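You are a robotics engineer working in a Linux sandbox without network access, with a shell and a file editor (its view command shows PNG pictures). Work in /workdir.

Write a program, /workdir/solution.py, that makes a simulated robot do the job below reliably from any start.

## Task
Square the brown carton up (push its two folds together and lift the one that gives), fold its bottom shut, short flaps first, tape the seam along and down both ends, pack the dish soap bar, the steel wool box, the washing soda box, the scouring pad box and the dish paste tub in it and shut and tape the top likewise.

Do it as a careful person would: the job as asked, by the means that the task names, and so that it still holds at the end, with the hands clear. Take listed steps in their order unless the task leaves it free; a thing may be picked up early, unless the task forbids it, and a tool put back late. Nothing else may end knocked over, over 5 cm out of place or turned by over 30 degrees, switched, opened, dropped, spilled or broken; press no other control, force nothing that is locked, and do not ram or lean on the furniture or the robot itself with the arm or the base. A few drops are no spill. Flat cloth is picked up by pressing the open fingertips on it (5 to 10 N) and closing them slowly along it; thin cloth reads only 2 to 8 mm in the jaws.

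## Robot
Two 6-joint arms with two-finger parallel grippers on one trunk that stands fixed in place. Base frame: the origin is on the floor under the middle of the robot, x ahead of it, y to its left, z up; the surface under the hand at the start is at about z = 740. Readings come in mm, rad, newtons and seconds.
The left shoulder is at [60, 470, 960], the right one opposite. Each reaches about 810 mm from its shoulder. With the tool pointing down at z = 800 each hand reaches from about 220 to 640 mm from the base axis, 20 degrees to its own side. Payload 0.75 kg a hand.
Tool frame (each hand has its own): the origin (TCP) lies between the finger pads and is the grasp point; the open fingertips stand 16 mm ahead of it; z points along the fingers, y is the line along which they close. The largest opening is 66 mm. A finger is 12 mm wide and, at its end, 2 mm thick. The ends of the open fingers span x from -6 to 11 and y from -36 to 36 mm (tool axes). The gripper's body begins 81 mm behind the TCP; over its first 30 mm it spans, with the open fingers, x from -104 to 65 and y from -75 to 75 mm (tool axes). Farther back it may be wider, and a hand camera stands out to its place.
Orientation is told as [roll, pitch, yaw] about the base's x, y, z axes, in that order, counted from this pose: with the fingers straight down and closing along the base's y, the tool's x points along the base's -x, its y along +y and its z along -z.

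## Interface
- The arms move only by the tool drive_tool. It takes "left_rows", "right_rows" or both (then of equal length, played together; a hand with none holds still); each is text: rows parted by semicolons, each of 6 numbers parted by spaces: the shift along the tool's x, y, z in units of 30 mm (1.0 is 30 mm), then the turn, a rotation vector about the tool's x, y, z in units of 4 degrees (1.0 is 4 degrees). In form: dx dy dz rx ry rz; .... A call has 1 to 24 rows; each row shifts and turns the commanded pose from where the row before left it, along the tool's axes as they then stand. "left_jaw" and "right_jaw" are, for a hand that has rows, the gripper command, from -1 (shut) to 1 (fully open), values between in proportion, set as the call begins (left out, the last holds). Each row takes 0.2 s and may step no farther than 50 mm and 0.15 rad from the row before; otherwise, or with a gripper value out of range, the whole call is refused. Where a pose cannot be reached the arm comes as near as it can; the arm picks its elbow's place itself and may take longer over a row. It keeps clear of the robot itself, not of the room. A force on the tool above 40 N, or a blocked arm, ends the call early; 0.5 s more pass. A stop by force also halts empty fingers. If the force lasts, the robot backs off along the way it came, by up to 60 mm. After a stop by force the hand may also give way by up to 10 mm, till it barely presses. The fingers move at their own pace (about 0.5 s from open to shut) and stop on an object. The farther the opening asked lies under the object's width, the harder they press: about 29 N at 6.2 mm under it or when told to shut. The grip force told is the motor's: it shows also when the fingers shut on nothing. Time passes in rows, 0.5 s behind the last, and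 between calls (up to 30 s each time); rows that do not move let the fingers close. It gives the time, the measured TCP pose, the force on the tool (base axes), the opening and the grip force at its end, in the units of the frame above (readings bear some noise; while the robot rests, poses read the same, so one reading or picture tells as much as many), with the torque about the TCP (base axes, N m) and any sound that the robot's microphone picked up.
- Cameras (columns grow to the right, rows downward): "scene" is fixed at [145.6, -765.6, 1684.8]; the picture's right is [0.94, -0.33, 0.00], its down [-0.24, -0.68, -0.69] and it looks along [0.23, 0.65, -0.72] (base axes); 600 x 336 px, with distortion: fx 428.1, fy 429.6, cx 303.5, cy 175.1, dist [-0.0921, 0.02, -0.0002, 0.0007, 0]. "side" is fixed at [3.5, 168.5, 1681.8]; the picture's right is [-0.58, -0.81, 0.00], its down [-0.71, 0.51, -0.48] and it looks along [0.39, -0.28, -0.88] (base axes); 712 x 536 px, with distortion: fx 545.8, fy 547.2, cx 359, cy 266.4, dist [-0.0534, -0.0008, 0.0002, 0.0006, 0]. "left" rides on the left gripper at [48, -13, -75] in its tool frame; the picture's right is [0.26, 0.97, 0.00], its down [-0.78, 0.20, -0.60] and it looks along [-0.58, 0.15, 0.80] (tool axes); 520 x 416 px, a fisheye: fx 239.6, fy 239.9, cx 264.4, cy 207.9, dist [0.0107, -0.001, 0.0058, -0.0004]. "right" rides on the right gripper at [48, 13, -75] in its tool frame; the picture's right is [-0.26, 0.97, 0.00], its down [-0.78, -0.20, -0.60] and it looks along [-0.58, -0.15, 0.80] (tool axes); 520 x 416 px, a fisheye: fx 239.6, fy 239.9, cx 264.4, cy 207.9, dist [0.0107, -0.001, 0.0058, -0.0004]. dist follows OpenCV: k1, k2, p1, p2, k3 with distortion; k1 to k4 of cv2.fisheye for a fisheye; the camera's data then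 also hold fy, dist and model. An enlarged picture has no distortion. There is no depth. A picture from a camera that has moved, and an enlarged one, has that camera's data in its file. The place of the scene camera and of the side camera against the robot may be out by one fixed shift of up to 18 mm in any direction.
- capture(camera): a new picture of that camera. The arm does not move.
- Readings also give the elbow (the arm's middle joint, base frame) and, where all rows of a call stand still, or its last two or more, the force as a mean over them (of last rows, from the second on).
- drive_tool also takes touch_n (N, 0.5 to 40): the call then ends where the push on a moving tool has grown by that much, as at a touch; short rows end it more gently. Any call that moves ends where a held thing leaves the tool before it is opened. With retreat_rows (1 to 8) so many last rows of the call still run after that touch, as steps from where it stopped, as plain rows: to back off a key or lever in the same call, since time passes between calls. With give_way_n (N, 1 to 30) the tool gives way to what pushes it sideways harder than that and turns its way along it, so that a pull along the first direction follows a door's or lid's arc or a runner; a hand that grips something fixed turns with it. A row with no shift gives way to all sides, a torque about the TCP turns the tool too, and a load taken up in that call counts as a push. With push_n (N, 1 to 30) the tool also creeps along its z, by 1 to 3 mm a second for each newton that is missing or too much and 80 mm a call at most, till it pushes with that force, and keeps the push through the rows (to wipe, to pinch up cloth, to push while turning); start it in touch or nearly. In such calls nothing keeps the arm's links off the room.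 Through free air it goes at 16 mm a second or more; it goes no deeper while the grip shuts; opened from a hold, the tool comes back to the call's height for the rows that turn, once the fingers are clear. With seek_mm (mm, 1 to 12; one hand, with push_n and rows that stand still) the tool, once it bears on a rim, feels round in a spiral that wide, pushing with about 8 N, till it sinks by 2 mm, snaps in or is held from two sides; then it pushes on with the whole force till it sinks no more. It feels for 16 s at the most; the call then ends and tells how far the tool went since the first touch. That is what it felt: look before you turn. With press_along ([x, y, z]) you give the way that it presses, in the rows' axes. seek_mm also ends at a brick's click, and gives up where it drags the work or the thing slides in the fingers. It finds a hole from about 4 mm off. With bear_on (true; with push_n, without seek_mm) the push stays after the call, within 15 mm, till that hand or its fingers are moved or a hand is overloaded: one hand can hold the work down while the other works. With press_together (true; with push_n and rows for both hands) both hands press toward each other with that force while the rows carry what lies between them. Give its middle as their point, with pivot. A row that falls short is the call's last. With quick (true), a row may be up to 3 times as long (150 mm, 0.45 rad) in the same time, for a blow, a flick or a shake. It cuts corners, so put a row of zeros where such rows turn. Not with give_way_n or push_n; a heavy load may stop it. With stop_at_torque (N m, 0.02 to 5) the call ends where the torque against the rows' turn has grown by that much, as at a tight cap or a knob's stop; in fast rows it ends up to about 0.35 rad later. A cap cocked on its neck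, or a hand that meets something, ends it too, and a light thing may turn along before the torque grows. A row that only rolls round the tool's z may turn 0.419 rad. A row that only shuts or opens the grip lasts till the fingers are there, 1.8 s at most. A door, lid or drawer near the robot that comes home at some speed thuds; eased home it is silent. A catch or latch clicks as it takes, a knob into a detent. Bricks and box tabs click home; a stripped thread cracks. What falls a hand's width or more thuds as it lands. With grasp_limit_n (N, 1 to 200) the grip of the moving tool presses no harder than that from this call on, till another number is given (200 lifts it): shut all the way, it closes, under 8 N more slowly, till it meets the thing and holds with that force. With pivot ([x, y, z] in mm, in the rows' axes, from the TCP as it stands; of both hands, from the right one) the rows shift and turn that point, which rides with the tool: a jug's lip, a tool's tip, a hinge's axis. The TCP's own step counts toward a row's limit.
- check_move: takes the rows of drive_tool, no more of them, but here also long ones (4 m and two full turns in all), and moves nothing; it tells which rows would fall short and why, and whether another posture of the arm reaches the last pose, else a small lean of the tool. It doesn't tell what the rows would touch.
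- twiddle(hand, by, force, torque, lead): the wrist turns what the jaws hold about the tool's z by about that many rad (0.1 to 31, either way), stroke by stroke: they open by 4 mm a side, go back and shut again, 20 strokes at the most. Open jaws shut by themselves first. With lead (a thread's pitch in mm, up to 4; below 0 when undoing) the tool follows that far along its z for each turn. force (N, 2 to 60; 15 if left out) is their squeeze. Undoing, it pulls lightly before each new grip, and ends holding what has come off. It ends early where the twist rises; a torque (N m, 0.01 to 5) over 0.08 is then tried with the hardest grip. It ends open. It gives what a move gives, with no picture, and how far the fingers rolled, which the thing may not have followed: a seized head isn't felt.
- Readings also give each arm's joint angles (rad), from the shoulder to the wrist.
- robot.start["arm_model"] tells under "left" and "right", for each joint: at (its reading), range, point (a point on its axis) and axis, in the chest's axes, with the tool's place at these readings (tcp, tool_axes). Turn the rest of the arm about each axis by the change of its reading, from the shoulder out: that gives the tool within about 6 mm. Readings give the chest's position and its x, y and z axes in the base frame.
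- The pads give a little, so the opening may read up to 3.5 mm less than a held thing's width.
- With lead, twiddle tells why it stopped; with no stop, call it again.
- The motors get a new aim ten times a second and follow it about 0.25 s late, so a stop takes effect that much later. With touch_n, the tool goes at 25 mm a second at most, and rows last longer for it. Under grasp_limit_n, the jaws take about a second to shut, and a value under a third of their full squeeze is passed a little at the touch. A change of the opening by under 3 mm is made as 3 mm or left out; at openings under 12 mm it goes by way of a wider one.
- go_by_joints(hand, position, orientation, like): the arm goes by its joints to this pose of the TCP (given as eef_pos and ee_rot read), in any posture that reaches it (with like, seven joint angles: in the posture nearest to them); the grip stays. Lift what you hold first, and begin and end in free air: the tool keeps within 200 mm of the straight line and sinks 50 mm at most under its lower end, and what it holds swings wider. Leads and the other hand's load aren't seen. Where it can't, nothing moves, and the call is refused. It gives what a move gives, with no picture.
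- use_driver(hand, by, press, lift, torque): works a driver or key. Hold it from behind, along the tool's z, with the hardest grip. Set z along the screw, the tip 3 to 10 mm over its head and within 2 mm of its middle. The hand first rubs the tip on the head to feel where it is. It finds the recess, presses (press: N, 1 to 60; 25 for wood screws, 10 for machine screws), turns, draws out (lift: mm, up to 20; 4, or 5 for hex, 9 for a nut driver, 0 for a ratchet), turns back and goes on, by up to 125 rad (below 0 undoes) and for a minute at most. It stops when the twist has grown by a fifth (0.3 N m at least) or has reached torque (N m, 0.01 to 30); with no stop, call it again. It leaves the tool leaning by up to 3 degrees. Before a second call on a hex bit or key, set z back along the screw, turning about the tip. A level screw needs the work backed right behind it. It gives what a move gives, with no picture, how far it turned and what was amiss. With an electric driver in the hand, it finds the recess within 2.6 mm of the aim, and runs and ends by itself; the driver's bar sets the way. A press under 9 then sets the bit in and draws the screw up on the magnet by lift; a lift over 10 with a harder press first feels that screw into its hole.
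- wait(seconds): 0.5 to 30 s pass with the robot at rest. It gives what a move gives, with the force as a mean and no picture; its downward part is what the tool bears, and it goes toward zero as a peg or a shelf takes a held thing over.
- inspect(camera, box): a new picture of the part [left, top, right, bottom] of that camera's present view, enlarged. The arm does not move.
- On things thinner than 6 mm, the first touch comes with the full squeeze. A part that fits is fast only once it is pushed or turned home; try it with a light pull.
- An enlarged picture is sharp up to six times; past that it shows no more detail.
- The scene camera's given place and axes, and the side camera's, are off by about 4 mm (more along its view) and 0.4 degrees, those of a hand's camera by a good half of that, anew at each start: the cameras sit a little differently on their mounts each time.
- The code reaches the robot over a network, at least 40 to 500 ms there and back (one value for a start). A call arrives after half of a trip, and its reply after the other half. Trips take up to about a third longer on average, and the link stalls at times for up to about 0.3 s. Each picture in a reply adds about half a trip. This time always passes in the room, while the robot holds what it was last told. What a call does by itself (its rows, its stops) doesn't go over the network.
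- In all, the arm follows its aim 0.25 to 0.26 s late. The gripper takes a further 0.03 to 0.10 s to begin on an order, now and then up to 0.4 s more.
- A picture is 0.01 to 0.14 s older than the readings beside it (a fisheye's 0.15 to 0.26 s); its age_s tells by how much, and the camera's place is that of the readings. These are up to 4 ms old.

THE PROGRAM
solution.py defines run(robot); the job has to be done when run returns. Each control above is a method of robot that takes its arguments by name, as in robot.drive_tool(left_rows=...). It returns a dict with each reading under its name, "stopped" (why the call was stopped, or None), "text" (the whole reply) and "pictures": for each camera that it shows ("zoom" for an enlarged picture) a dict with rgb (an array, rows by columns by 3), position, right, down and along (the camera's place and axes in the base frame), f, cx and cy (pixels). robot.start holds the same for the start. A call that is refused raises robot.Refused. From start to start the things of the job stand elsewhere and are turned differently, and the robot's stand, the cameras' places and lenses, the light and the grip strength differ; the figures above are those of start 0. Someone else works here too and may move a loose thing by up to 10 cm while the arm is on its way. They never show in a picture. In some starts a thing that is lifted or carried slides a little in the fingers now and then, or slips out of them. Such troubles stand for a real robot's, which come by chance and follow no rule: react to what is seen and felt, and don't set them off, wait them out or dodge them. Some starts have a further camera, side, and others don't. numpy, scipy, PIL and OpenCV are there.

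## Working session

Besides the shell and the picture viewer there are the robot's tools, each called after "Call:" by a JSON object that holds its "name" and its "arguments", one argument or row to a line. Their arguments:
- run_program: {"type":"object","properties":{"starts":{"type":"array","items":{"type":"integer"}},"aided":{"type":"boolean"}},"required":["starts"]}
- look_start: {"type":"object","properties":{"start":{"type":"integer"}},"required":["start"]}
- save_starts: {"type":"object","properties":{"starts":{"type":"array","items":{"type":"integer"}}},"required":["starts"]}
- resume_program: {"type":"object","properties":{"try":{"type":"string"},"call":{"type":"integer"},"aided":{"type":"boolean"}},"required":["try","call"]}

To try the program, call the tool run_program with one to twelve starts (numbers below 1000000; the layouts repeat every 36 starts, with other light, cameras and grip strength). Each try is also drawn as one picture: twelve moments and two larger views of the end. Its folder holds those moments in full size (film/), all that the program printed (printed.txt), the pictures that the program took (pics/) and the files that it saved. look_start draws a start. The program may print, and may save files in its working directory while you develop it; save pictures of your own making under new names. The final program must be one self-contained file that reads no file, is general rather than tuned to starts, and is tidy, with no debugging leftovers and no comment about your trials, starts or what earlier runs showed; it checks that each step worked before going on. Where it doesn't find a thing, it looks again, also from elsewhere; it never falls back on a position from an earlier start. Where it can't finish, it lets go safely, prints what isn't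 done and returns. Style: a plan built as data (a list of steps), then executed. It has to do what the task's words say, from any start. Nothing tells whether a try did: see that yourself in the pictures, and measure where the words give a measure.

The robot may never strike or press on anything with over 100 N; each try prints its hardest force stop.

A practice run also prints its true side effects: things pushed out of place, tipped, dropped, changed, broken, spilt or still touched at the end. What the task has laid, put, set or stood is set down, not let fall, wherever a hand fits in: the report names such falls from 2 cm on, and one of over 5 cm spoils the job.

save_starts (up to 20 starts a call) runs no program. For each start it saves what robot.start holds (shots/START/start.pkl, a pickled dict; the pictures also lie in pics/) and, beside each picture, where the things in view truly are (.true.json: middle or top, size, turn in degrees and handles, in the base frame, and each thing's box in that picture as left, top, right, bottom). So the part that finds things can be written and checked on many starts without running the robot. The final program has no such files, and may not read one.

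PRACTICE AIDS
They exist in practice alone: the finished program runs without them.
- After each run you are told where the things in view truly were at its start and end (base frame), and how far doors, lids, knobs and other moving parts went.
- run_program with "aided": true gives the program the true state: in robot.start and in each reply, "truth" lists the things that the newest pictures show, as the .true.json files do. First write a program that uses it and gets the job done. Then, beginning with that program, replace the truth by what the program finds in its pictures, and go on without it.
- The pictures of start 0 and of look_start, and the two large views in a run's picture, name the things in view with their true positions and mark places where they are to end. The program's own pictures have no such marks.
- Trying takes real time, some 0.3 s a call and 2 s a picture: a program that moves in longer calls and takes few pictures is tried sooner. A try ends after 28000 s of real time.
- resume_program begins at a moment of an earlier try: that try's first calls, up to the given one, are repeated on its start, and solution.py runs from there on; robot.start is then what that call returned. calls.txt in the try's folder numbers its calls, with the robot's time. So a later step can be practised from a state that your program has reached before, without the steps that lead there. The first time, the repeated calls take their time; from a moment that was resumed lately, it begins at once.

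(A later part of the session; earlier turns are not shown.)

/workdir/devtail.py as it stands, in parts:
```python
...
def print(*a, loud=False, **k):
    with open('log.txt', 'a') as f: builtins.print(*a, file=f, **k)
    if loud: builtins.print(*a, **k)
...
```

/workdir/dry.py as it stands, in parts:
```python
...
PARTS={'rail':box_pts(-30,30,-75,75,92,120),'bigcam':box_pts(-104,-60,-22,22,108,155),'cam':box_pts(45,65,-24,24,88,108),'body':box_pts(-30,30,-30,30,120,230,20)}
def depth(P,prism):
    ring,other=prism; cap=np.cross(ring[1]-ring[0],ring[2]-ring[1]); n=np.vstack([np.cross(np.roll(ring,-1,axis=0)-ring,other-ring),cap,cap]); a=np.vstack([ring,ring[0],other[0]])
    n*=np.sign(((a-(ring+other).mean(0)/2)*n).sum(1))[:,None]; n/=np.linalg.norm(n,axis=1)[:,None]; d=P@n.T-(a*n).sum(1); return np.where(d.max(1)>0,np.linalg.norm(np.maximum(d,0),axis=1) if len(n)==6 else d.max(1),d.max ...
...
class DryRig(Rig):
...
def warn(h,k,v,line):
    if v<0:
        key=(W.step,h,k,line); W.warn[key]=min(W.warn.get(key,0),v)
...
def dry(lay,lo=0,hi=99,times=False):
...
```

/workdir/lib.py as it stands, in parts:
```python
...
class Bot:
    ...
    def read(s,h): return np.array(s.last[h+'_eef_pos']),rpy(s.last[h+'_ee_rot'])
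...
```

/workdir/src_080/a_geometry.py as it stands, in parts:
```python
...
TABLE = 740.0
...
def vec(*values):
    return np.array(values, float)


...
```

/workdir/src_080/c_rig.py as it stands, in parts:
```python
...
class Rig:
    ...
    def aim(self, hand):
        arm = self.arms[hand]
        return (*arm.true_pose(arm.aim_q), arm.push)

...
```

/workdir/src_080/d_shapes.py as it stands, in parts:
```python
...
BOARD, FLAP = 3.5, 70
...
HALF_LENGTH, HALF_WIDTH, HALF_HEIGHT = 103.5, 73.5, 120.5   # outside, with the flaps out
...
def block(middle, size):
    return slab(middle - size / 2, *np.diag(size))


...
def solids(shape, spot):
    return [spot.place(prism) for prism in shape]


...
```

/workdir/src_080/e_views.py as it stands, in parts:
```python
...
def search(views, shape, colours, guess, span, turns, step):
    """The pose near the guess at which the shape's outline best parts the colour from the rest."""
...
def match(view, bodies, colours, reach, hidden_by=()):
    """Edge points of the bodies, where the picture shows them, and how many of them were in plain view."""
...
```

View /workdir/v/a.png

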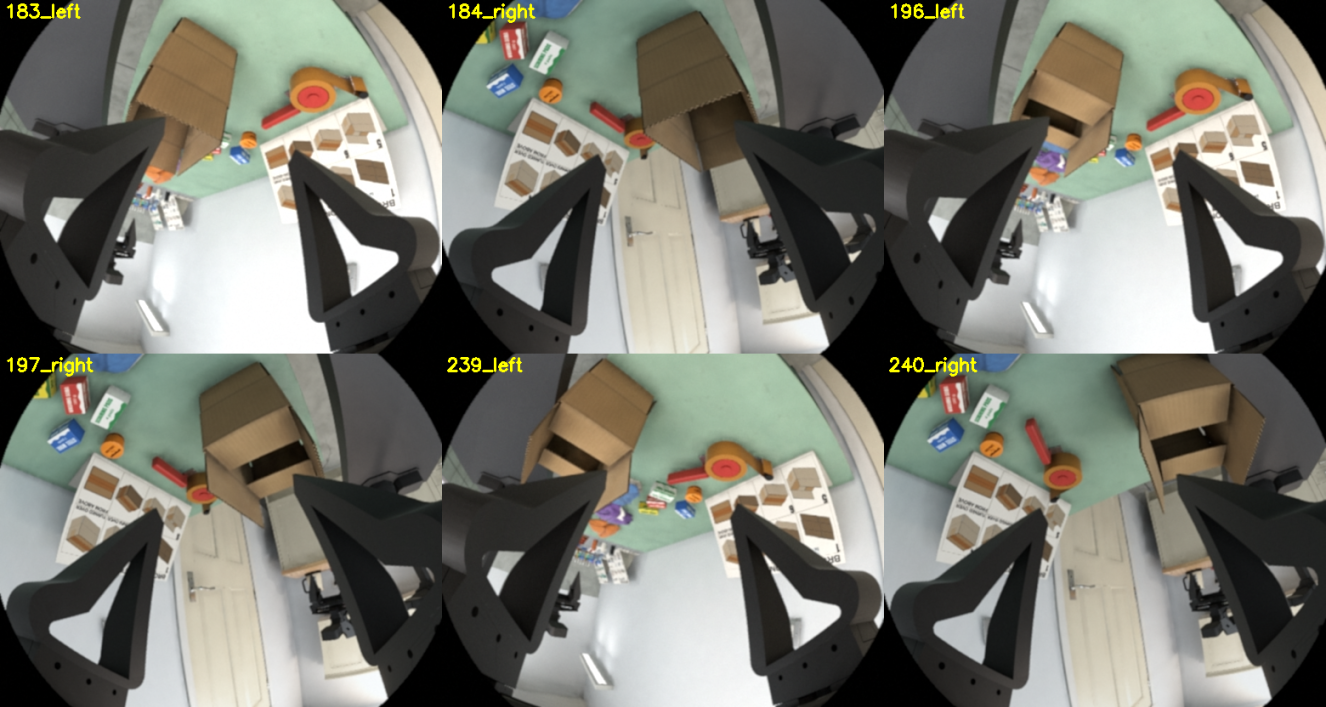

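View /workdir/v/b.png

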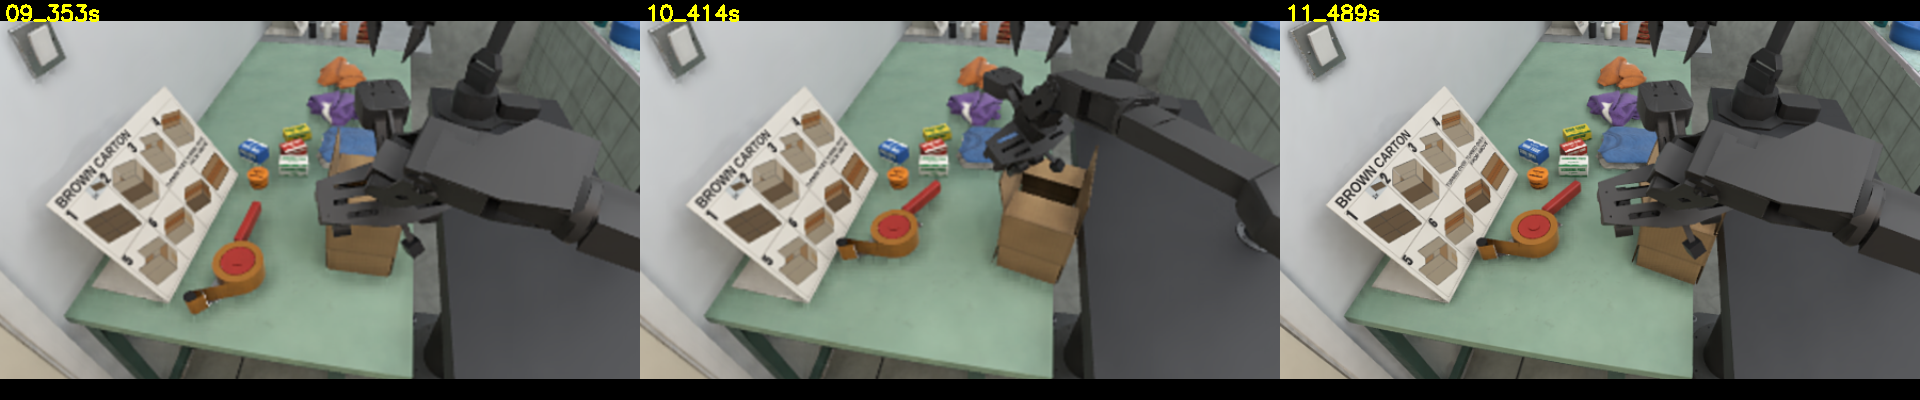

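```bash
cd /workdir && P=runs/080_start2401/pics; python3 mont.py v/a.png 3 1.0 $P/199_right.png $P/209_right.png $P/221_right.png $P/242_left.png $P/244_left.png $P/248_right.png; cat $P/221_right.json | head -c 900; cat src/c_rig.py
```

```text
{"position": [414.9, -182.0, 1129.1], "right": [-0.636, 0.7644, 0.1056], "down": [0.4495, 0.2557, 0.8559], "along": [0.6273, 0.5919, -0.5063], "f": 239.6, "cx": 264.4, "cy": 207.9, "fy": 239.9, "dist": [0.0107, -0.001, 0.0058, -0.0004], "model": "fisheye", "age_s": 0.167}

def wrench(R, point, force):
    """Force and moment at the TCP when a point of the tool exerts the force."""
    return np.r_[force, np.cross(R @ point, force) / 1000]


def way(place, R, force=(0, 0, 0), point=TIP):
    """A waypoint that brings a point of the tool to the place, where it exerts the force."""
    return place - R @ point, R, wrench(R, point, force)


def shifted(waypoint, shift):
    return waypoint[0] + shift, waypoint[1], waypoint[2]


def looking(hand, target, azimuth, dip, distance, roll=0):
    """A waypoint at which the hand's camera sees the target past the open fingers."""
    toward = pointing(azimuth, dip)
    return way(target - distance * toward[:, 2], toward @ about_z(np.radians(roll)) @ about_y(np.radians(12)),
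               point=vec(48, -13 * SIDES[hand], -75))


PARKED = {hand: looking(hand, vec(410, 30, 790), -70 * side, 46, 480) for hand, side in SIDES.items()}


class Rig:
    """Both arms, driven through waypoints in true coordinates."""

    def __init__(self, robot):
        self.robot, self.now = robot, robot.start
        self.arms = {hand: Arm(hand, robot.start) for hand in HANDS}
        self.sounds = ""
        for hand in HANDS:
            self.take_over(hand)

    def call(self, name, **arguments):
        reply = getattr(self.robot, name)(**arguments)
        if "left_eef_pos" in reply:
            self.now = reply
        self.sounds += " ".join(line for line in reply["text"].split("\n") if "heard" in line)
        return reply

    def reading(self, hand):
        roll, pitch, yaw = self.now[hand + "_ee_rot"]
        R = about_z(yaw) @ about_y(pitch) @ rot_exp(X * roll) @ HAND_DOWN
        return vec(*self.now[hand + "_eef_pos"]), R

    def angles(self, hand):
        arm = self.arms[hand]
        return arm.inverse(*self.reading(hand), arm.signs * np.delete(self.now[hand + "_joint angles"], 2))

    def pose(self, hand):
        return self.arms[hand].true_pose(self.angles(hand))

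    def tip(self, hand, point=TIP):
        p, R = self.pose(hand)
        return p + R @ point

    def force(self, hand):
        return vec(*self.now[hand + "_force"])

    def opening(self, hand):
        return self.now[hand + "_grip_width"]

    def aim(self, hand):
        arm = self.arms[hand]
        return (*arm.true_pose(arm.aim_q), arm.push)

    def aimed_tip(self, hand):
        p, R, _ = self.aim(hand)
        return p + R @ TIP

    def lag(self, hand):
        """How far the fingertips stand from where they were sent."""
        return self.tip(hand) - self.aimed_tip(hand)

    def take_over(self, hand):
        """Go on from the measured pose, which is what the robot is holding."""
        arm = self.arms[hand]
        arm.told, arm.aim_q = self.reading(hand), self.angles(hand)
        arm.way, arm.push = np.zeros(6), NO_PUSH

    def leg(self, hand, start, q, goal):
        """The way between two waypoints, as a function of the share done: straight, or by the joints in a wide turn."""
        arm = self.arms[hand]
        spin = rot_log(start[1].T @ goal[1])
        change = arm.true_angles(*goal[:2]) - q

        def at(share):
            p, R = start[0] + (goal[0] - start[0]) * share, start[1] @ rot_exp(spin * share)
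            if np.linalg.norm(spin) > 0.7 and 0 < share < 1:
                swung, R = arm.true_pose(q + change * share)
                p = at_height(swung, max(swung[2], p[2]))
            return p, R, start[2] + (goal[2] - start[2]) * share
        return at

    def move(self, left=(), right=(), step=30, spin=7, hold=0, jaws=None, **options):
        """Run the hands through their waypoints together. A stop on the way is a trouble."""
        routes = {hand: route for hand, route in zip(HANDS, (left, right)) if len(route)}
        rows = {hand: [(self.aim(hand), self.arms[hand].aim_q, self.arms[hand].way)] for hand in routes}
        for index in range(max(map(len, routes.values()))):
            count, legs = 1, {}
            for hand, route in routes.items():
                goal, (start, q, _) = route[min(index, len(route) - 1)], rows[hand][-1]
                legs[hand] = self.leg(hand, start, q, goal)
                marks = [legs[hand](share) for share in np.linspace(0, 1, 7)]
                for a, b in zip(marks, marks[1:]):
                    needs = (np.linalg.norm(b[0] - a[0]) / step, np.degrees(np.linalg.norm(rot_log(a[1].T @ b[1]))) / spin,
                             np.linalg.norm(b[2][:3] - a[2][:3]) / 4)
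                    count = max(count, int(np.ceil(6 * max(needs) - 1e-6)))
            for hand in routes:
                for k in range(1, count + 1):
                    waypoint, (_, before, trend) = legs[hand](k / count), rows[hand][-1]
                    q = self.arms[hand].true_angles(*waypoint[:2], before)
                    rows[hand].append((waypoint, q, np.clip(trend + (q - before) / 0.005, -1, 1)))
        self.play({hand: found[1:] + found[-1:] * hold for hand, found in rows.items()}, jaws or {}, options)

    def play(self, rows, jaws, options):
        total = len(next(iter(rows.values())))
        for part in np.array_split(np.arange(total), -(-total // 24)):
            arguments = dict(options)
            for hand in rows:
                arm, words = self.arms[hand], []
                for index in part:
                    (_, _, arm.push), arm.aim_q, arm.way = rows[hand][index]
                    (p, R), (goal_p, goal_R) = arm.told, arm.command(arm.aim_q, arm.way, arm.push)
                    shift, spin = capped(R.T @ (goal_p - p), 49), capped(rot_log(R.T @ goal_R), 0.148)
                    words.append(" ".join(f"{x:.5f}" for x in np.r_[shift / 30, np.degrees(spin) / 4]))
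                    arm.told = p + R @ shift, R @ rot_exp(spin)
                arguments[hand + "_rows"] = ";".join(words)
                if hand in jaws:
                    arguments[hand + "_jaw"] = float(np.clip(jaws[hand] / 33 - 1, -1, 1))
            reply = self.call("drive_tool", **arguments)
            if reply["stopped"] or "out of reach" in reply["text"]:
                self.regain(rows, reply)
                return require(not reply["stopped"], f"a move was stopped: {reply['stopped']}")

    def regain(self, hands, reply):
        """After a call that ended early, make the robot hold a pose that is known."""
        if "now the measured one" in reply["text"]:
            holding = {hand: [self.aim(hand)] for hand in HANDS if hand not in hands and self.arms[hand].push.any()}
            for hand in HANDS:
                self.take_over(hand)
            if holding:
                self.move(**holding, step=10)
            return
        for hand in hands:
            self.take_over(hand)
            with suppress(self.robot.Refused):
                self.call("go_by_joints", hand=hand, position=list(self.now[hand + "_eef_pos"]),
                          orientation=list(self.now[hand + "_ee_rot"]), like=list(self.now[hand + "_joint angles"]))

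    def go(self, hand, *route, jaw=None, **options):
        self.move(**{hand: route}, jaws=None if jaw is None else {hand: jaw}, **options)

    def park(self, *hands):
        """Open the hands and bring them to where they are out of the way and see the work."""
        away = [hand for hand in hands or HANDS if np.linalg.norm(self.aim(hand)[0] - PARKED[hand][0]) > 1]
        if away:
            self.move(**{hand: [PARKED[hand]] for hand in away}, jaws=dict.fromkeys(away, 66), step=40, spin=8, hold=2)

    def both(self, *stages, **options):
        """Run both hands through stages, each a function from a hand's side (1 left, -1 right) to its waypoint."""
        self.move(**{hand: [stage(side) for stage in stages] for hand, side in SIDES.items()}, **options)

    def shift(self, hand, by, **options):
        self.go(hand, shifted(self.aim(hand), by), **options)

    def grip(self, hand, width, **options):
        self.go(hand, self.aim(hand), jaw=width, hold=2, **options)

    def settle(self, *hands, within=1.5):
        """Work off what friction and sag have left of the way, in free air."""
        for _ in range(3):
            rows = {}
            for hand in hands:
                arm = self.arms[hand]
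                if np.linalg.norm(self.pose(hand)[0] - self.aim(hand)[0]) > within:
                    error = arm.aim_q - self.angles(hand)
                    large = abs(error) > 0.0015
                    arm.trim = np.clip(arm.trim + error * large * np.where(error * arm.way > 0, 1, 0.5), -0.04, 0.04)
                    rows[hand] = [(self.aim(hand), arm.aim_q, np.where(large, np.sign(error), arm.way))] * 2
            if not rows:
                return
            self.play(rows, {}, {})

    def reach_down(self, hand, waypoint, slack=9):
        """Go the last way down. Tells whether the hand got there without landing on something."""
        self.go(hand, waypoint, step=9)
        arrived = self.lag(hand)[2] < slack
        self.note("reached", self.lag(hand))
        if arrived:
            self.settle(hand)
        return arrived

    def note(self, *facts):
        pass

    def wait(self, seconds):
        self.call("wait", seconds=seconds)
```

View /workdir/v/a.png

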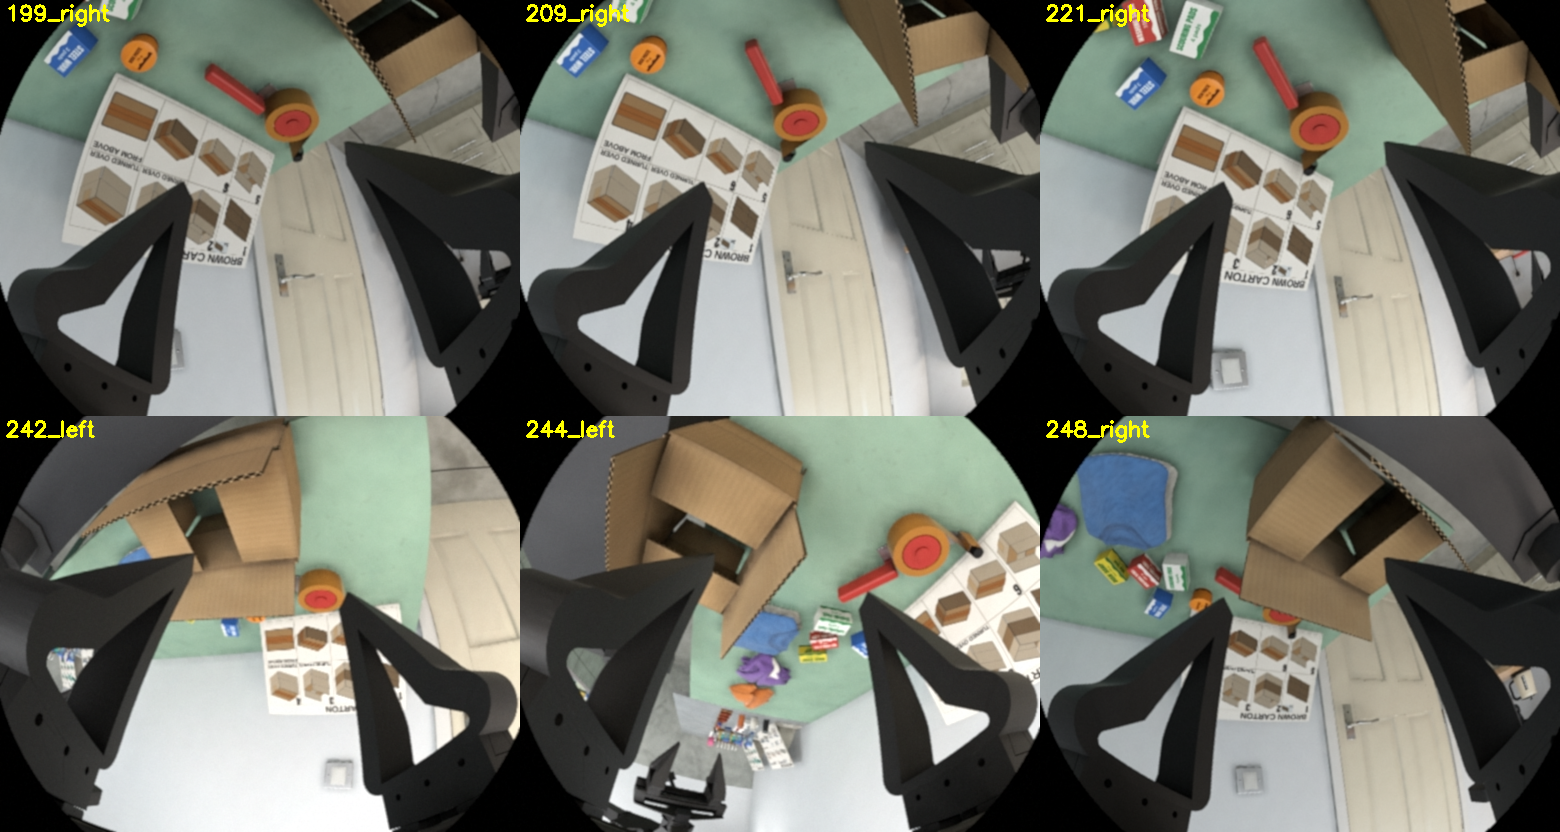

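```bash
cd /workdir && grep -nE "^== [3-7] |swung|gripped|turned|over:|dragged" runs/076_start1321/log.txt | head -20 | cut -c1-260; grep -E "survey" runs/076_start1321/log.txt | cut -c1-300; cat dry.py | head -120; cat src/b_arms.py | sed -n 1,98p
```

```text
31:== 3 square the carton up done at call 150 t=330
35:== 4 stand it bottom up done at call 164 t=360
36:#171 over: l[344.5  96.2 879.9] d[ 1.6  2.7 -0.4] F[  5. -15.   8.] w0 r[340.7 -63.9 878. ] d[-0.6  1.3 -2.3] F[ 6. 20.  7.] w0 Lb=147 Rb=147 box[344.   15.5 861. ] 88
38:== 5 fold the short bottom flaps done at call 176 t=396
40:#185 swung: r[525.2   1.1 771.7] d[ 3.  -1.  -0.3] F[ 7.  6. -5.] w66 Rb=89 box[344.5  13.  861. ] 89
43:#198 gripped: r[545.    2.8 767. ] d[-2.1  1.4 -1. ] F[ 3.  2. -0.] w22 Lb=89 box[317.5   2.  861. ] 76
45:== 6 lay the tape gun ready for the bottom done at call 204 t=446
46:#217 turned: l[371.5  82.5 954.5] d[-0.5 -0.4  1.5] F[ 1. -1. 14.] w2 Lb=88 Rb=88 box[366.5  -9.  861. ] 137
52:== 7 fold the long bottom flaps done at call 241 t=512
55:#250 gripped: l[381.7 -26.4 912.1] d[ 2.4  7.6 -1.7] F[ 6. -2.  6.] w0 r[562.  -53.7 768.5] d[0.5 0.4 0.5] F[-8. -5.  4.] w22 Kb=90 Fb=90 Lb=91 Rb=90 box[363.   -6.5 861. ] 137
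105:#357 turned: l[279.2  82.1 883.8] d[-0.9  0.4  0. ] F[-1.  6.  1.] w2 Fb=90 Lb=90 box[311.   10.5 793. ] 180
156:#518 turned: l[446.5  38.9 883.3] d[-0.2 -1.1 -0.5] F[-9.  8. -2.] w2 Fb=90 Lb=90 box[376.   10.5 792. ] 90 soda[ -3 -26 762] y-2 t0 paste[ -4 -34 799] y-37 t0 pad[-64 -12 766] y0 t0 wool[-70 -18 805] y-2 t0 soap[ 54 -19 762] y-3 t0
159:#530 over: l[401.4  92.8 810.9] d[ 0.4  1.9 -0. ] F[  5. -12.  10.] w0 r[399.7 -54.6 830.6] d[-0.9  0.2 -3.1] F[-5. -2. 16.] w0 Fb=90 Lb=90 Rb=90 Lt=147 Rt=103 box[376.   10.5 792. ] 90 soda[ -3 -26 761] y-2 t0 paste[ -4 -34 798] y-37 t0 pad[-64 -12 766] y
166:#557 turned: l[371.8  82.  883.5] d[-0.2 -1.  -0.2] F[-3.  4. -1.] w2 Fb=90 Lb=90 Kt=52 Lt=89 Rt=89 box[347.   9. 793.] 136 soda[ -3 -26 762] y-1 t1 paste[ -3 -34 799] y-36 t1 pad[-66 -14 767] y2 t1 wool[-74 -21 806] y3 t1 soap[ 54 -19 763] y-3 t1
175:#589 gripped: l[381.  -31.7 843.2] d[ 0.3  2.7 -1.4] F[ 4. -5.  6.] w0 r[562.1 -55.5 767. ] d[ 0.6  0.1 -1. ] F[ 8.  5. -0.] w22 Kb=90 Rb=90 Kt=90 Ft=88 Lt=90 Rt=90 box[347.5  10.  792. ] 136
220:#663 gripped: r[ 539.2 -101.5  767.6] d[ 0.3 -1.1 -0.4] F[-6. -4.  3.] w22 Kb=90 Fb=90 Kt=90 Ft=90 Rt=90 box[348.    9.5 792. ] 136
222:#675 swung: r[627.9 -35.1 778.9] d[1.2 1.5 6.8] F[-12.  -6.   3.] w66 Kb=90 Fb=90 Kt=90 Ft=90 Rt=90 box[347.   12.5 792. ] 136
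   eyes #37 survey: [418.24, 100.07, 82.47] [590.0, 160.0, 90.0] [[420.22, 100.44, 82.59], [599.95, 159.95, 86.16]] 0.94 227.0 328.0
"""offline dry run: python3 dry.py [layouts...]  (-v: all warnings; -s a:b step range to report)"""
import sys,os
exec(open('/workdir/off.py').read())
from collections import defaultdict
L=pickle.load(open('/workdir/layouts.pkl','rb')); ST=pickle.load(open('/workdir/shots/20/start.pkl','rb'))
def box_pts(x0,x1,y0,y1,d0,d1,sp=12):
    ax=[np.linspace(a,b,max(2,int(abs(b-a)/sp)+1)) for a,b in ((x0,x1),(y0,y1),(16-d0,16-d1))]; P=np.stack(np.meshgrid(*ax),-1).reshape(-1,3)
    on=sum((P[:,i]==ax[i][0])|(P[:,i]==ax[i][-1]) for i in range(3)); return P[on>=2] if sp<20 else P[on>=1]
PARTS={'rail':box_pts(-30,30,-75,75,92,120),'bigcam':box_pts(-104,-60,-22,22,108,155),'cam':box_pts(45,65,-24,24,88,108),'body':box_pts(-30,30,-30,30,120,230,20)}
def depth(P,prism):
    ring,other=prism; cap=np.cross(ring[1]-ring[0],ring[2]-ring[1]); n=np.vstack([np.cross(np.roll(ring,-1,axis=0)-ring,other-ring),cap,cap]); a=np.vstack([ring,ring[0],other[0]])
    n*=np.sign(((a-(ring+other).mean(0)/2)*n).sum(1))[:,None]; n/=np.linalg.norm(n,axis=1)[:,None]; d=P@n.T-(a*n).sum(1); return np.where(d.max(1)>0,np.linalg.norm(np.maximum(d,0),axis=1) if len(n)==6 else d.max(1),d.max(1)).min()
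def index(arm,q,gunat,wt):
    p,R,pts,ax=arm.chain(q); S,E,Wr=pts[0],pts[2],pts[3]; r=lambda P:(P-S)@heading(np.degrees(q[0]))/1000
    return 9.81*(0.793*r(S+(E-S)*0.68)+0.322*r(E+(Wr-E)*.35)+0.415*r(E+(Wr-E)*.84)+.115*r(Wr+40*R[:,2])+.45*r(Wr+95*R[:,2])+.17*r(Wr+150*R[:,2]))+wt*r(gunat)
class World: pass
class DryRig(Rig):
    def __init__(s):
        s.arms={h:Arm(h,ST) for h in HANDS}; s.now=dict(ST); s.t=0; s.jaw={h:66 for h in HANDS}; s.sounds=''; s.width=None
        for h in HANDS: Rig.take_over(s,h)
    def angles(s,h): return s.arms[h].aim_q if s.arms[h].aim_q is not None else Rig.angles(s,h)
    def lag(s,h): return vec(0,0,20*(W.step==3))
    def opening(s,h): return max(s.jaw[h],s.width or 2) if W.label.startswith(('pack','clear')) else 22
    def tip(s,h,point=TIP): return Rig.tip(s,h,point)
    def wait(s,t): s.t+=t
    def settle(s,*h,**k): s.t+=1.2
    def play(s,rows,jaws,options):
        n=len(next(iter(rows.values()))); s.t+=n*.2+.8*-(-n//24); s.jaw.update(jaws); s.sounds='rip rip'; import inspect as I; line=next(f'{f.filename.split("/")[-1][0]}{f.lineno}' for f in I.stack(0) if f.filename.split('/')[-1][0] in 'mnog')
        for i in range(n):
            for h in rows:
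                a=s.arms[h]; w,q,a.way=rows[h][i]; dq=abs(q-a.aim_q).max(); a.aim_q=q; a.push=w[2]; p,R=w[:2]; wr=p-a.hand*R[:,2]-a.shoulder
                for k,v in (('far',580-np.linalg.norm(wr)),('near',np.hypot(*wr[:2])-190),('room',(a.room(q)-.02)*100),('q4',(abs(q[4])-(.27 if W.job.held else .12))*100),('dq',(.5-dq)*100)): warn(h[0],k+(str(np.argmin(np.minimum(q-a.limits[:,0],a.limits[:,1]-q))) if k=='room' else ''),v,line)
            if 'right' in rows and s.arms['right'].way[1]<0 and s.arms['right'].push[2]>2.5-9*bool(W.job.held):
                a=s.arms['right']; p,R=s.aim('right')[:2]; hd=W.job.held; warn('r','lift',(11.3-index(a,a.aim_q,p+R@(hd[0]+hd[1]@GUN_WEIGHT_AT) if hd else p+R@TIP,5 if hd else a.push[2]+.5))*10,line)
            if CLEAR and (i%2==0 or i==n-1): s.clear(rows,line)
        return True
    def clear(s,hands,line):
        j=W.job; obs={'beam':[block(vec(60,0,796),vec(200,1200,76))],'table':[block(vec(W.near+400,W.left-600,720),vec(800,1200,40))]}
        if j.gun and not j.held: obs['gun']=solids(gun_bulk()[:2],j.gun); obs['leaf']=[block(vec(W.hub[0]+135,W.hub[1]-30,900),vec(60,420,320))]
        if j.hinge and W.label not in ('turn the carton over',): obs['box']=solids(standing_carton(j.hinge,W.flaps(j)),j.box)
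        obs['goods']=[b for g,sp in j.goods.items() for b in solids(g.shape(),sp)]
        cl={}
        for h in HANDS: p,R=s.aim(h)[:2]; cl[h]={k:p+P@R.T for k,P in PARTS.items()}
        if j.held:
            p,R=s.aim('right')[:2]; 
            if 'down' not in W.label: cl['right']['roll']=p+(j.held[0]+corners_of(gun_bulk()[:1])@j.held[1].T)@R.T
        for h in hands:
            for k,P in cl[h].items():
                c=P.mean(0)
                for name,S in obs.items():
                    for b in S:
                        if (np.maximum(b.min((0,1))-P.max(0),P.min(0)-b.max((0,1)))).max()<8: warn(h[0],k+'-'+name,depth(P,b)-4,line)
        A,B=(np.concatenate(list(cl[h].values())+[s.tip(h)[None]]) for h in HANDS)
        if np.linalg.norm(A.mean(0)-B.mean(0))<400:
            from scipy.spatial import cKDTree; d,n1,n2=min((cKDTree(P).query(Q)[0].min(),a,b) for a,P in [*cl['left'].items(),('tip',s.tip('left')[None])] for b,Q in [*cl['right'].items(),('tip',s.tip('right')[None])]); warn('b',f'hands-{n1}-{n2}',d-25,line)
def warn(h,k,v,line):
    if v<0:
        key=(W.step,h,k,line); W.warn[key]=min(W.warn.get(key,0),v)
class DryEyes(Eyes):
    def picture(s,h): s.rig.t+=.2; return None
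    def survey(s):
        s.from_aside(HANDS)
        for h in HANDS: s.look(h,WORK_AREA,ALL_ROUND); s.look(h,GUN_AREA,((25,45,250),(0,50,330))); s.rig.park(h)
        s.table_near,s.table_left=W.near,W.left; s.rig.t+=13; f=W.lay['flat']; return Spot(f[:2],f[2]),Spot(W.hub,W.lay['gunyaw'])
    def fit(s,views,model,colours,guess,*a): s.rig.t+=1.5; return 1,guess
    def tape_gaps(s,*a): return 0
    def held_gun(s,o,a): return o,a
    def goods(s,wanted,others,above=860):
        for x in (-130,120): s.look('right',GOODS_AREA+x*X,((0,70,300),(-40,55,280)),above)
        s.rig.t+=10; out={g:Spot(W.lay['goods'][g.name][:2],W.lay['goods'][g.name][2]) for g in wanted}
        s.bare=BARE[W.l] if W.l in BARE else (MAP[...,0]>W.near)&(MAP[...,1]<W.left)&(MAP[...,1]>-440+W.left-325)&~covered(others+[block(vec(W.near+205,W.left-655,750),vec(215,215,10)),block(vec(W.hub[0]+200,0,750),vec(170,2000,10))]+[b for g,sp in out.items() for b in solids(g.shape(),sp)],MAP)
        return out
    def still_shows(s,*a): return True
    def good(s,good,guess,others): s.look('right',guess.at(0,0,770),[(-25,58,220)],880); s.rig.width=good.size[1]-1; return guess
BARE=pickle.load(open('/workdir/bare.pkl','rb')); W=World(); exec(os.environ.get('SET','')); CLEAR='-q' not in sys.argv
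def flaps(j):
    if 'long' in W.label: return (90,90,90,90) if W.ops.get('folds') else (0,90,j.flaps[2],90)
    return (0,90,j.flaps[2] if 'top' not in W.label else 50,90) if 'short' in W.label else j.flaps
W.flaps=flaps
def traced(name):
    f=globals()[name]
    def g(*a,**k): W.ops[name]=W.ops.get(name,0)+1; W.log.append(name); return f(*a,**k)
    globals()[name]=g
for n in ('swing_handle','slide_gun','take_far_flap','drag','set_down'): traced(n)
Job.note=lambda j,tag,**k: W.ops.__setitem__('folds',1) if tag=='right folded' else None
def dry(lay,lo=0,hi=99,times=False):
    W.lay=L[lay]; W.hub=np.array(L[lay]['hub'])+[16,0]*0 if False else np.array(L[lay]['hub'],float); W.near,W.left=EDGES[lay]; W.warn={}; W.log=[]
    j=W.job=Job.__new__(Job); j.rig=DryRig(); j.eyes=DryEyes(j.rig); j.box=j.hinge=j.gun=j.gun_home=j.held=None; j.flaps=UPRIGHT; j.goods={}; j.fold=0; j.taped=False; j.packed=[]; j.put_down=None; j.unsettled=set(); j.gun_lifted=False; W.l=lay; info=[]
    global CLEAR; want='-q' not in sys.argv
    for W.step,st in enumerate(PLAN):
        W.label,f,a=st.label,st.action,st.arguments
        if W.step>hi: break
        W.ops={}; t=j.rig.t; CLEAR=want and W.step>=lo
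        try: f(j,*a)
        except Trouble as e: info.append(f'TROUBLE{W.step} {e}')
        if times: print(W.step,W.label,round(j.rig.t-t))
        if 0: info.append(f'box{W.step}={np.int32(j.box.centre[:2])},{j.box.yaw:.0f}')
        if W.step==2: W.area=work_area(j); W.after=dict(j.goods); info+=['STAYS '+g.name for g,sp in j.goods.items() if covered(W.area,corners_of(solids(g.shape(),sp))).any()]
        if W.step==6: info.append(f'ready={np.int32(j.gun.centre[:2]-W.hub)},{j.gun.yaw:.0f}')
        info+=[f'{W.step}:{k[:7]}'+(f'x{v}' if v>1 else '') for k,v in W.ops.items() if k!='folds' and (W.step,k) not in ((6,'swing_handle'),(7,'take_far_flap'),(22,'take_far_flap'),(27,'swing_handle'),(13,'take_far_flap'),(19,'take_far_flap'))or v>1]
    return j,info,{k:v for k,v in W.warn.items() if k[0]>=lo}
EDGES=pickle.load(open('/workdir/edges.pkl','rb'))
if __name__=='__main__':
    a=[x for x in sys.argv[1:] if not x.startswith('-') and ':' not in x]; lo,hi=next((map(int,x.split(':')) for x in sys.argv[1:] if ':' in x),(0,99)); lays=list(map(int,a)) or range(36)
    def one(l):
        j,info,w=dry(l,lo,hi,'-t' in sys.argv); return l,j.rig.t,info,w
    import multiprocessing as mp; ALL=defaultdict(dict)
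    for l,t,info,w in mp.Pool(2).imap(one,lays) if len(lays)>1 else map(one,lays):
        if '-i' in sys.argv or any('TROUBLE' in x or 'STAYS' in x for x in info): print(l,f't={t:.0f}',*info)
        for k,v in w.items(): ALL[k[:3]].setdefault(l,[0,set()]); ALL[k[:3]][l][0]=min(ALL[k[:3]][l][0],v); ALL[k[:3]][l][1].add(k[3])
    for k,d in sorted(ALL.items()):
        o=sorted(d,key=lambda l:d[l][0]); print(*k,f'n={len(d)}',' '.join(f'{l}:{d[l][0]:.0f}' for l in o[:4]),','.join(sorted(set().union(*[v[1] for v in d.values()]))))
# ---------------------------------------------------------------- arms

TIP = vec(3, 0, 16)                                    # fingertips in the tool frame
JOINT_STIFFNESS = vec(150, 200, 350, 55, 150, 20)      # N m / rad
JOINT_LAG = vec(2.5, 8, 7, 1, 4, 2) / 1000             # rad lost to friction
SHOULDER_LIFT = vec(0, 1, 0, 0, 0, 0)                  # the joint that carries the arm's weight
NO_PUSH = np.zeros(6)
HAND_DOWN = np.diag([-1.0, 1, -1])
WRIST_BENT = vec(0, 0, 0, 0, 1, 0)                     # picks the usual one of the two wrist postures


class Arm:
    """Kinematics of one arm, and what it was last told."""

    def __init__(self, name, start):
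        model = start["arm_model"][name]
        used = [0, 1, 3, 4, 5, 6]
        points = np.array(model["point"])[used]
        self.name = name
        self.shoulder = points[1] + start["chest position"]
        self.limits = np.array(model["range"])[used]
        self.upper = np.linalg.norm(points[2] - points[1])
        self.fore = np.linalg.norm(points[4] - points[2])
        self.hand = np.linalg.norm(np.array(model["tcp"]) - points[4])
        self.crank = np.arcsin(59.6 / self.upper)      # the upper arm is cranked forward
        self.signs = vec(-1, 1, 1, -1, 1, -1) if name == "left" else np.ones(6)   # the left arm counts mirrored
        self.set_errors(np.zeros(17))
        self.trim = np.zeros(6)
        self.way = np.zeros(6)                         # the way each joint last moved
        self.push = NO_PUSH
        self.told = self.aim_q = None

    def set_errors(self, errors):
        """How the real arm departs from its drawing: in its joints, at its base and in its camera's seat."""
        self.errors, self.offset, self.base_shift, self.seat_shift = errors, errors[:6], errors[8:11], errors[14:]
        self.base_tilt, self.seat_turn = rot_exp([*errors[6:8], 0]), rot_exp(errors[11:14])

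    def true_pose(self, q):
        """Where the tool truly is at these motor angles."""
        p, R = self.forward(q + self.offset)
        return self.shoulder + self.base_shift + self.base_tilt @ (p - self.shoulder), self.base_tilt @ R

    def true_angles(self, p, R, near=WRIST_BENT):
        """The motor angles that truly bring the tool to the pose."""
        p = self.shoulder + (p - self.shoulder - self.base_shift) @ self.base_tilt
        return self.inverse(p, self.base_tilt.T @ R, near) - self.offset

    def chain(self, q):
        base = about_z(q[0])
        upper = base @ about_y(q[1] + self.crank)
        fore = base @ about_y(q[1] + q[2])
        rolled = fore @ about_z(q[3])
        R = rolled @ about_y(q[4]) @ about_z(q[5])
        elbow = self.shoulder + self.upper * upper[:, 2]
        wrist = elbow + self.fore * fore[:, 2]
        points = [self.shoulder, self.shoulder, elbow, wrist, wrist, wrist]
        axes = [Z, base[:, 1], base[:, 1], fore[:, 2], rolled[:, 1], R[:, 2]]
        return wrist + self.hand * R[:, 2], R, np.array(points), np.array(axes)

    def forward(self, q):
        return self.chain(q)[:2]

    def stretch(self, p, R):
        return np.linalg.norm(p - self.hand * R[:, 2] - self.shoulder)

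    def solutions(self, p, R):
        """Both wrist postures that give the pose, whether or not the joints allow them."""
        w = p - self.hand * R[:, 2] - self.shoulder
        span = min(np.linalg.norm(w), self.upper + self.fore - 1e-6)
        bend = np.arccos((span ** 2 - self.upper ** 2 - self.fore ** 2) / (2 * self.upper * self.fore))
        lead = np.arctan2(self.fore * np.sin(bend), self.upper + self.fore * np.cos(bend))
        q0 = np.arctan2(w[1], w[0])
        q1 = np.arctan2(np.hypot(w[0], w[1]), w[2]) - lead - self.crank
        q2 = bend + self.crank
        M = (about_z(q0) @ about_y(q1 + q2)).T @ R
        pitch = np.arccos(np.clip(M[2, 2], -1, 1))
        return [vec(q0, q1, q2, np.arctan2(s * M[1, 2], s * M[0, 2]), s * pitch,
                    np.arctan2(s * M[2, 1], -s * M[2, 0])) for s in (1, -1)]

    def inverse(self, p, R, near):
        return min(self.solutions(p, R), key=lambda q: abs(q[3] - near[3]) + 3 * abs(q[4] - near[4]))

    def room(self, q):
        """How far (rad) the posture is from the nearest joint limit."""
        return min((q - self.limits[:, 0]).min(), (self.limits[:, 1] - q).min())

    def reaches(self, waypoint, stretch=572):
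        """Whether the arm gets there within its joints' limits and without straightening its wrist."""
        q = self.true_angles(*waypoint[:2])
        return self.stretch(*waypoint[:2]) < stretch and self.room(q) > 0.015 and abs(q[4]) > 0.14

    def command(self, q, way, push):
        """The pose to ask for so that the soft joints come to rest at q while the tool exerts push."""
        p, _, points, axes = self.chain(q)
        torque = np.cross(axes, p - points) @ push[:3] / 1000 + axes @ push[3:]
        load = SHOULDER_LIFT * 1.3e-3 * np.hypot(*(points[4] - self.shoulder)[:2]) / 62
        sag = 1.385 * load - SHOULDER_LIFT * 4.9e-3
        return self.forward(q + (JOINT_LAG + load) * way - sag + self.trim + torque / JOINT_STIFFNESS)
```

```bash
cd /workdir && time timeout 500 python3 dry.py 6:6 2>&1 | tail -20; python3 - <<'E'
import glob,re
for f in sorted(glob.glob('/workdir/runs/07[0-6]_*/log.txt')):
    step=0; prev=None; out=[]
    for l in open(f):
        m=re.match(r'== (\d+) ',l)
        if m: step=int(m[1])+1
        m=re.search(r'^#(\d+) ([\w ]+):.*box\[\s*([-\d.]+)\s+([-\d.]+)\s+[-\d.]+\s*\] (\d+)',l)
        if m:
            cur=(float(m[3]),float(m[4]),float(m[5]))
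            if prev and step in (6,8,10,21,23,25,27) and (abs(cur[0]-prev[0])+abs(cur[1]-prev[1])>12 or abs(cur[2]-prev[2])>4) : out.append((step,m[2],prev,cur))
            prev=cur
    out=[o for o in out if o[0] in (6,21,27)]
    if out: print(f.split('/')[-2], int(f.split('start')[-1].split('/')[0])%36, out)
E
```

```text
2 t=342 STAYS steel wool box STAYS dish soap bar 2:set_dowx2 ready=[ -9 -49],62 6:slide_g
13 t=422 1:drag STAYS dish soap bar 2:drag 2:set_dowx4 ready=[ -63 -104],62 6:slide_g
18 t=354 STAYS steel wool box 2:drag 2:set_dowx2 ready=[-28 -84],62 6:slide_g
21 t=361 STAYS dish soap bar 2:set_dowx3 ready=[-24 -81],62 6:slide_g
34 t=423 1:dragx2 STAYS dish soap bar 2:drag 2:set_dowx3 ready=[-85 -74],62 6:slide_g
6 r dq n=1 32:-1 n81
6 r far n=5 5:-15 32:-3 11:-2 31:-1 n81,n83,n84
6 r rail-box n=7 24:-6 31:-6 25:-6 16:-6 g37,n84,n86
6 r room1 n=2 5:-11 32:-0 n81,n83,n84
071_start0 0 [(21, 'turned', (376.0, 1.0, 87.0), (341.0, 26.0, 136.0))]
071_start20 20 [(21, 'turned', (381.5, 9.5, 86.0), (367.5, 35.5, 136.0)), (21, 'left folded', (368.5, 35.0, 136.0), (344.5, 8.0, 117.0)), (21, 'held', (344.5, 8.0, 117.0), (296.5, -19.5, 114.0))]
071_start32 32 [(21, 'turned', (381.0, 7.5, 87.0), (364.5, 36.5, 137.0))]
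071_start33 33 [(21, 'turned', (384.0, 7.0, 87.0), (369.0, 33.5, 137.0))]
071_start4 4 [(21, 'turned', (385.5, 9.5, 88.0), (348.0, 39.0, 136.0)), (21, 'left folded', (349.0, 38.5, 136.0), (327.0, 11.5, 121.0)), (21, 'held', (327.0, 11.5, 121.0), (281.0, -15.5, 115.0))]
071_start5 5 [(21, 'turned', (384.0, 13.5, 87.0), (411.0, 35.0, 137.0))]
071_start9 9 [(21, 'turned', (379.5, 11.0, 87.0), (345.5, 35.0, 136.0)), (21, 'left folded', (347.5, 37.5, 136.0), (323.5, 6.0, 118.0)), (21, 'held', (323.5, 6.0, 118.0), (281.5, -13.0, 115.0))]
072_start492 24 [(6, 'gripped', (337.5, 15.5, 90.0), (318.5, 11.5, 82.0))]
076_start1321 25 [(6, 'gripped', (344.5, 13.0, 89.0), (317.5, 2.0, 76.0))]
real	1m16.613s
user	2m24.673s
sys	0m3.867s
```

```bash
cd /workdir && cat > dry2.py <<'E'
import sys; sys.argv=[sys.argv[0]]+sys.argv[1:]
src=open('/workdir/dry.py').read().split("if __name__=='__main__':")[0]
exec(src)
STEPS={6,8,10,21,23,25,27}
def clear(s,hands,line):
    j=W.job
    if W.step not in STEPS or 'right' not in hands or not j.hinge: return
    tall=j.hinge+(FLAP if W.step in (6,21) else 4)-TABLE
    b=solids([block((TABLE+tall/2)*Z,vec(2*HALF_LENGTH,2*HALF_WIDTH,tall))],j.box)[0]
    p,R=s.aim('right')[:2]
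    d,k=min((depth(p+P@R.T,b),k) for k,P in PARTS.items())
    warn('r','box',d-20,line)
DryRig.clear=clear
def one(l):
    j,info,w=dry(l,0,27); return l,info,{k:v for k,v in w.items() if k[0] in STEPS},W.hub
import multiprocessing as mp
lays=[int(x) for x in sys.argv[1:] if x.isdigit()] or range(36)
for l,info,w,hub in mp.Pool(2).imap(one,lays):
    o=[f'{k[0]}:{k[3]}:{k[2] if k[2]!="box" else ""}{v+20*(k[2]=="box"):.0f}' for k,v in w.items() if k[2]=='box' or (k[2][:3] in ('far','roo') and v<-4)]
    if o: print(l,hub,*o,*[x for x in info if 'TROUBLE' in x])
E
time timeout 570 python3 dry2.py 2>&1 | tail -40
```

```text
0 [611. 143.] 6:n84:0 6:n86:-17 6:g37:-6 6:n92:10 27:n120:9 27:n106:9 27:n108:15
2 [608. 104.] 6:n84:5 6:n86:6 6:g37:19
5 [718.  30.] 6:n81:far-12 6:n83:far-15 6:n83:room1-11 6:n84:far-14 6:n84:room1-10 27:n84:far-10 27:n84:room1-7
16 [626. 137.] 6:n84:15 6:n86:-6 6:g37:-1
18 [627. 137.] 6:n84:16 6:n86:-5 6:g37:-2
21 [624. 134.] 6:n84:13 6:n86:-7 6:g37:1
24 [592. 212.] 6:n84:-11 6:n86:-10 6:g37:9 6:n92:4 6:n94:5 6:n95:5 6:n120:7 27:n120:-25 27:n106:-16 27:n108:-8 27:n81:11 27:n83:-17 27:n84:-16 27:n86:18
25 [609. 156.] 6:n81:19 6:n84:-2 6:n86:-23 6:g37:-11 6:n92:3 6:n120:19 27:n120:-1 27:n106:-1 27:n108:5 27:n83:13 27:n84:17
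26 [596.  57.] 6:n84:16
31 [617. 154.] 6:n81:19 6:n84:6 6:n86:-19 6:g37:-10 6:n92:10 27:n120:6 27:n106:6 27:n108:12 27:n83:19
real	1m42.322s
user	3m15.440s
sys	0m3.691s
```

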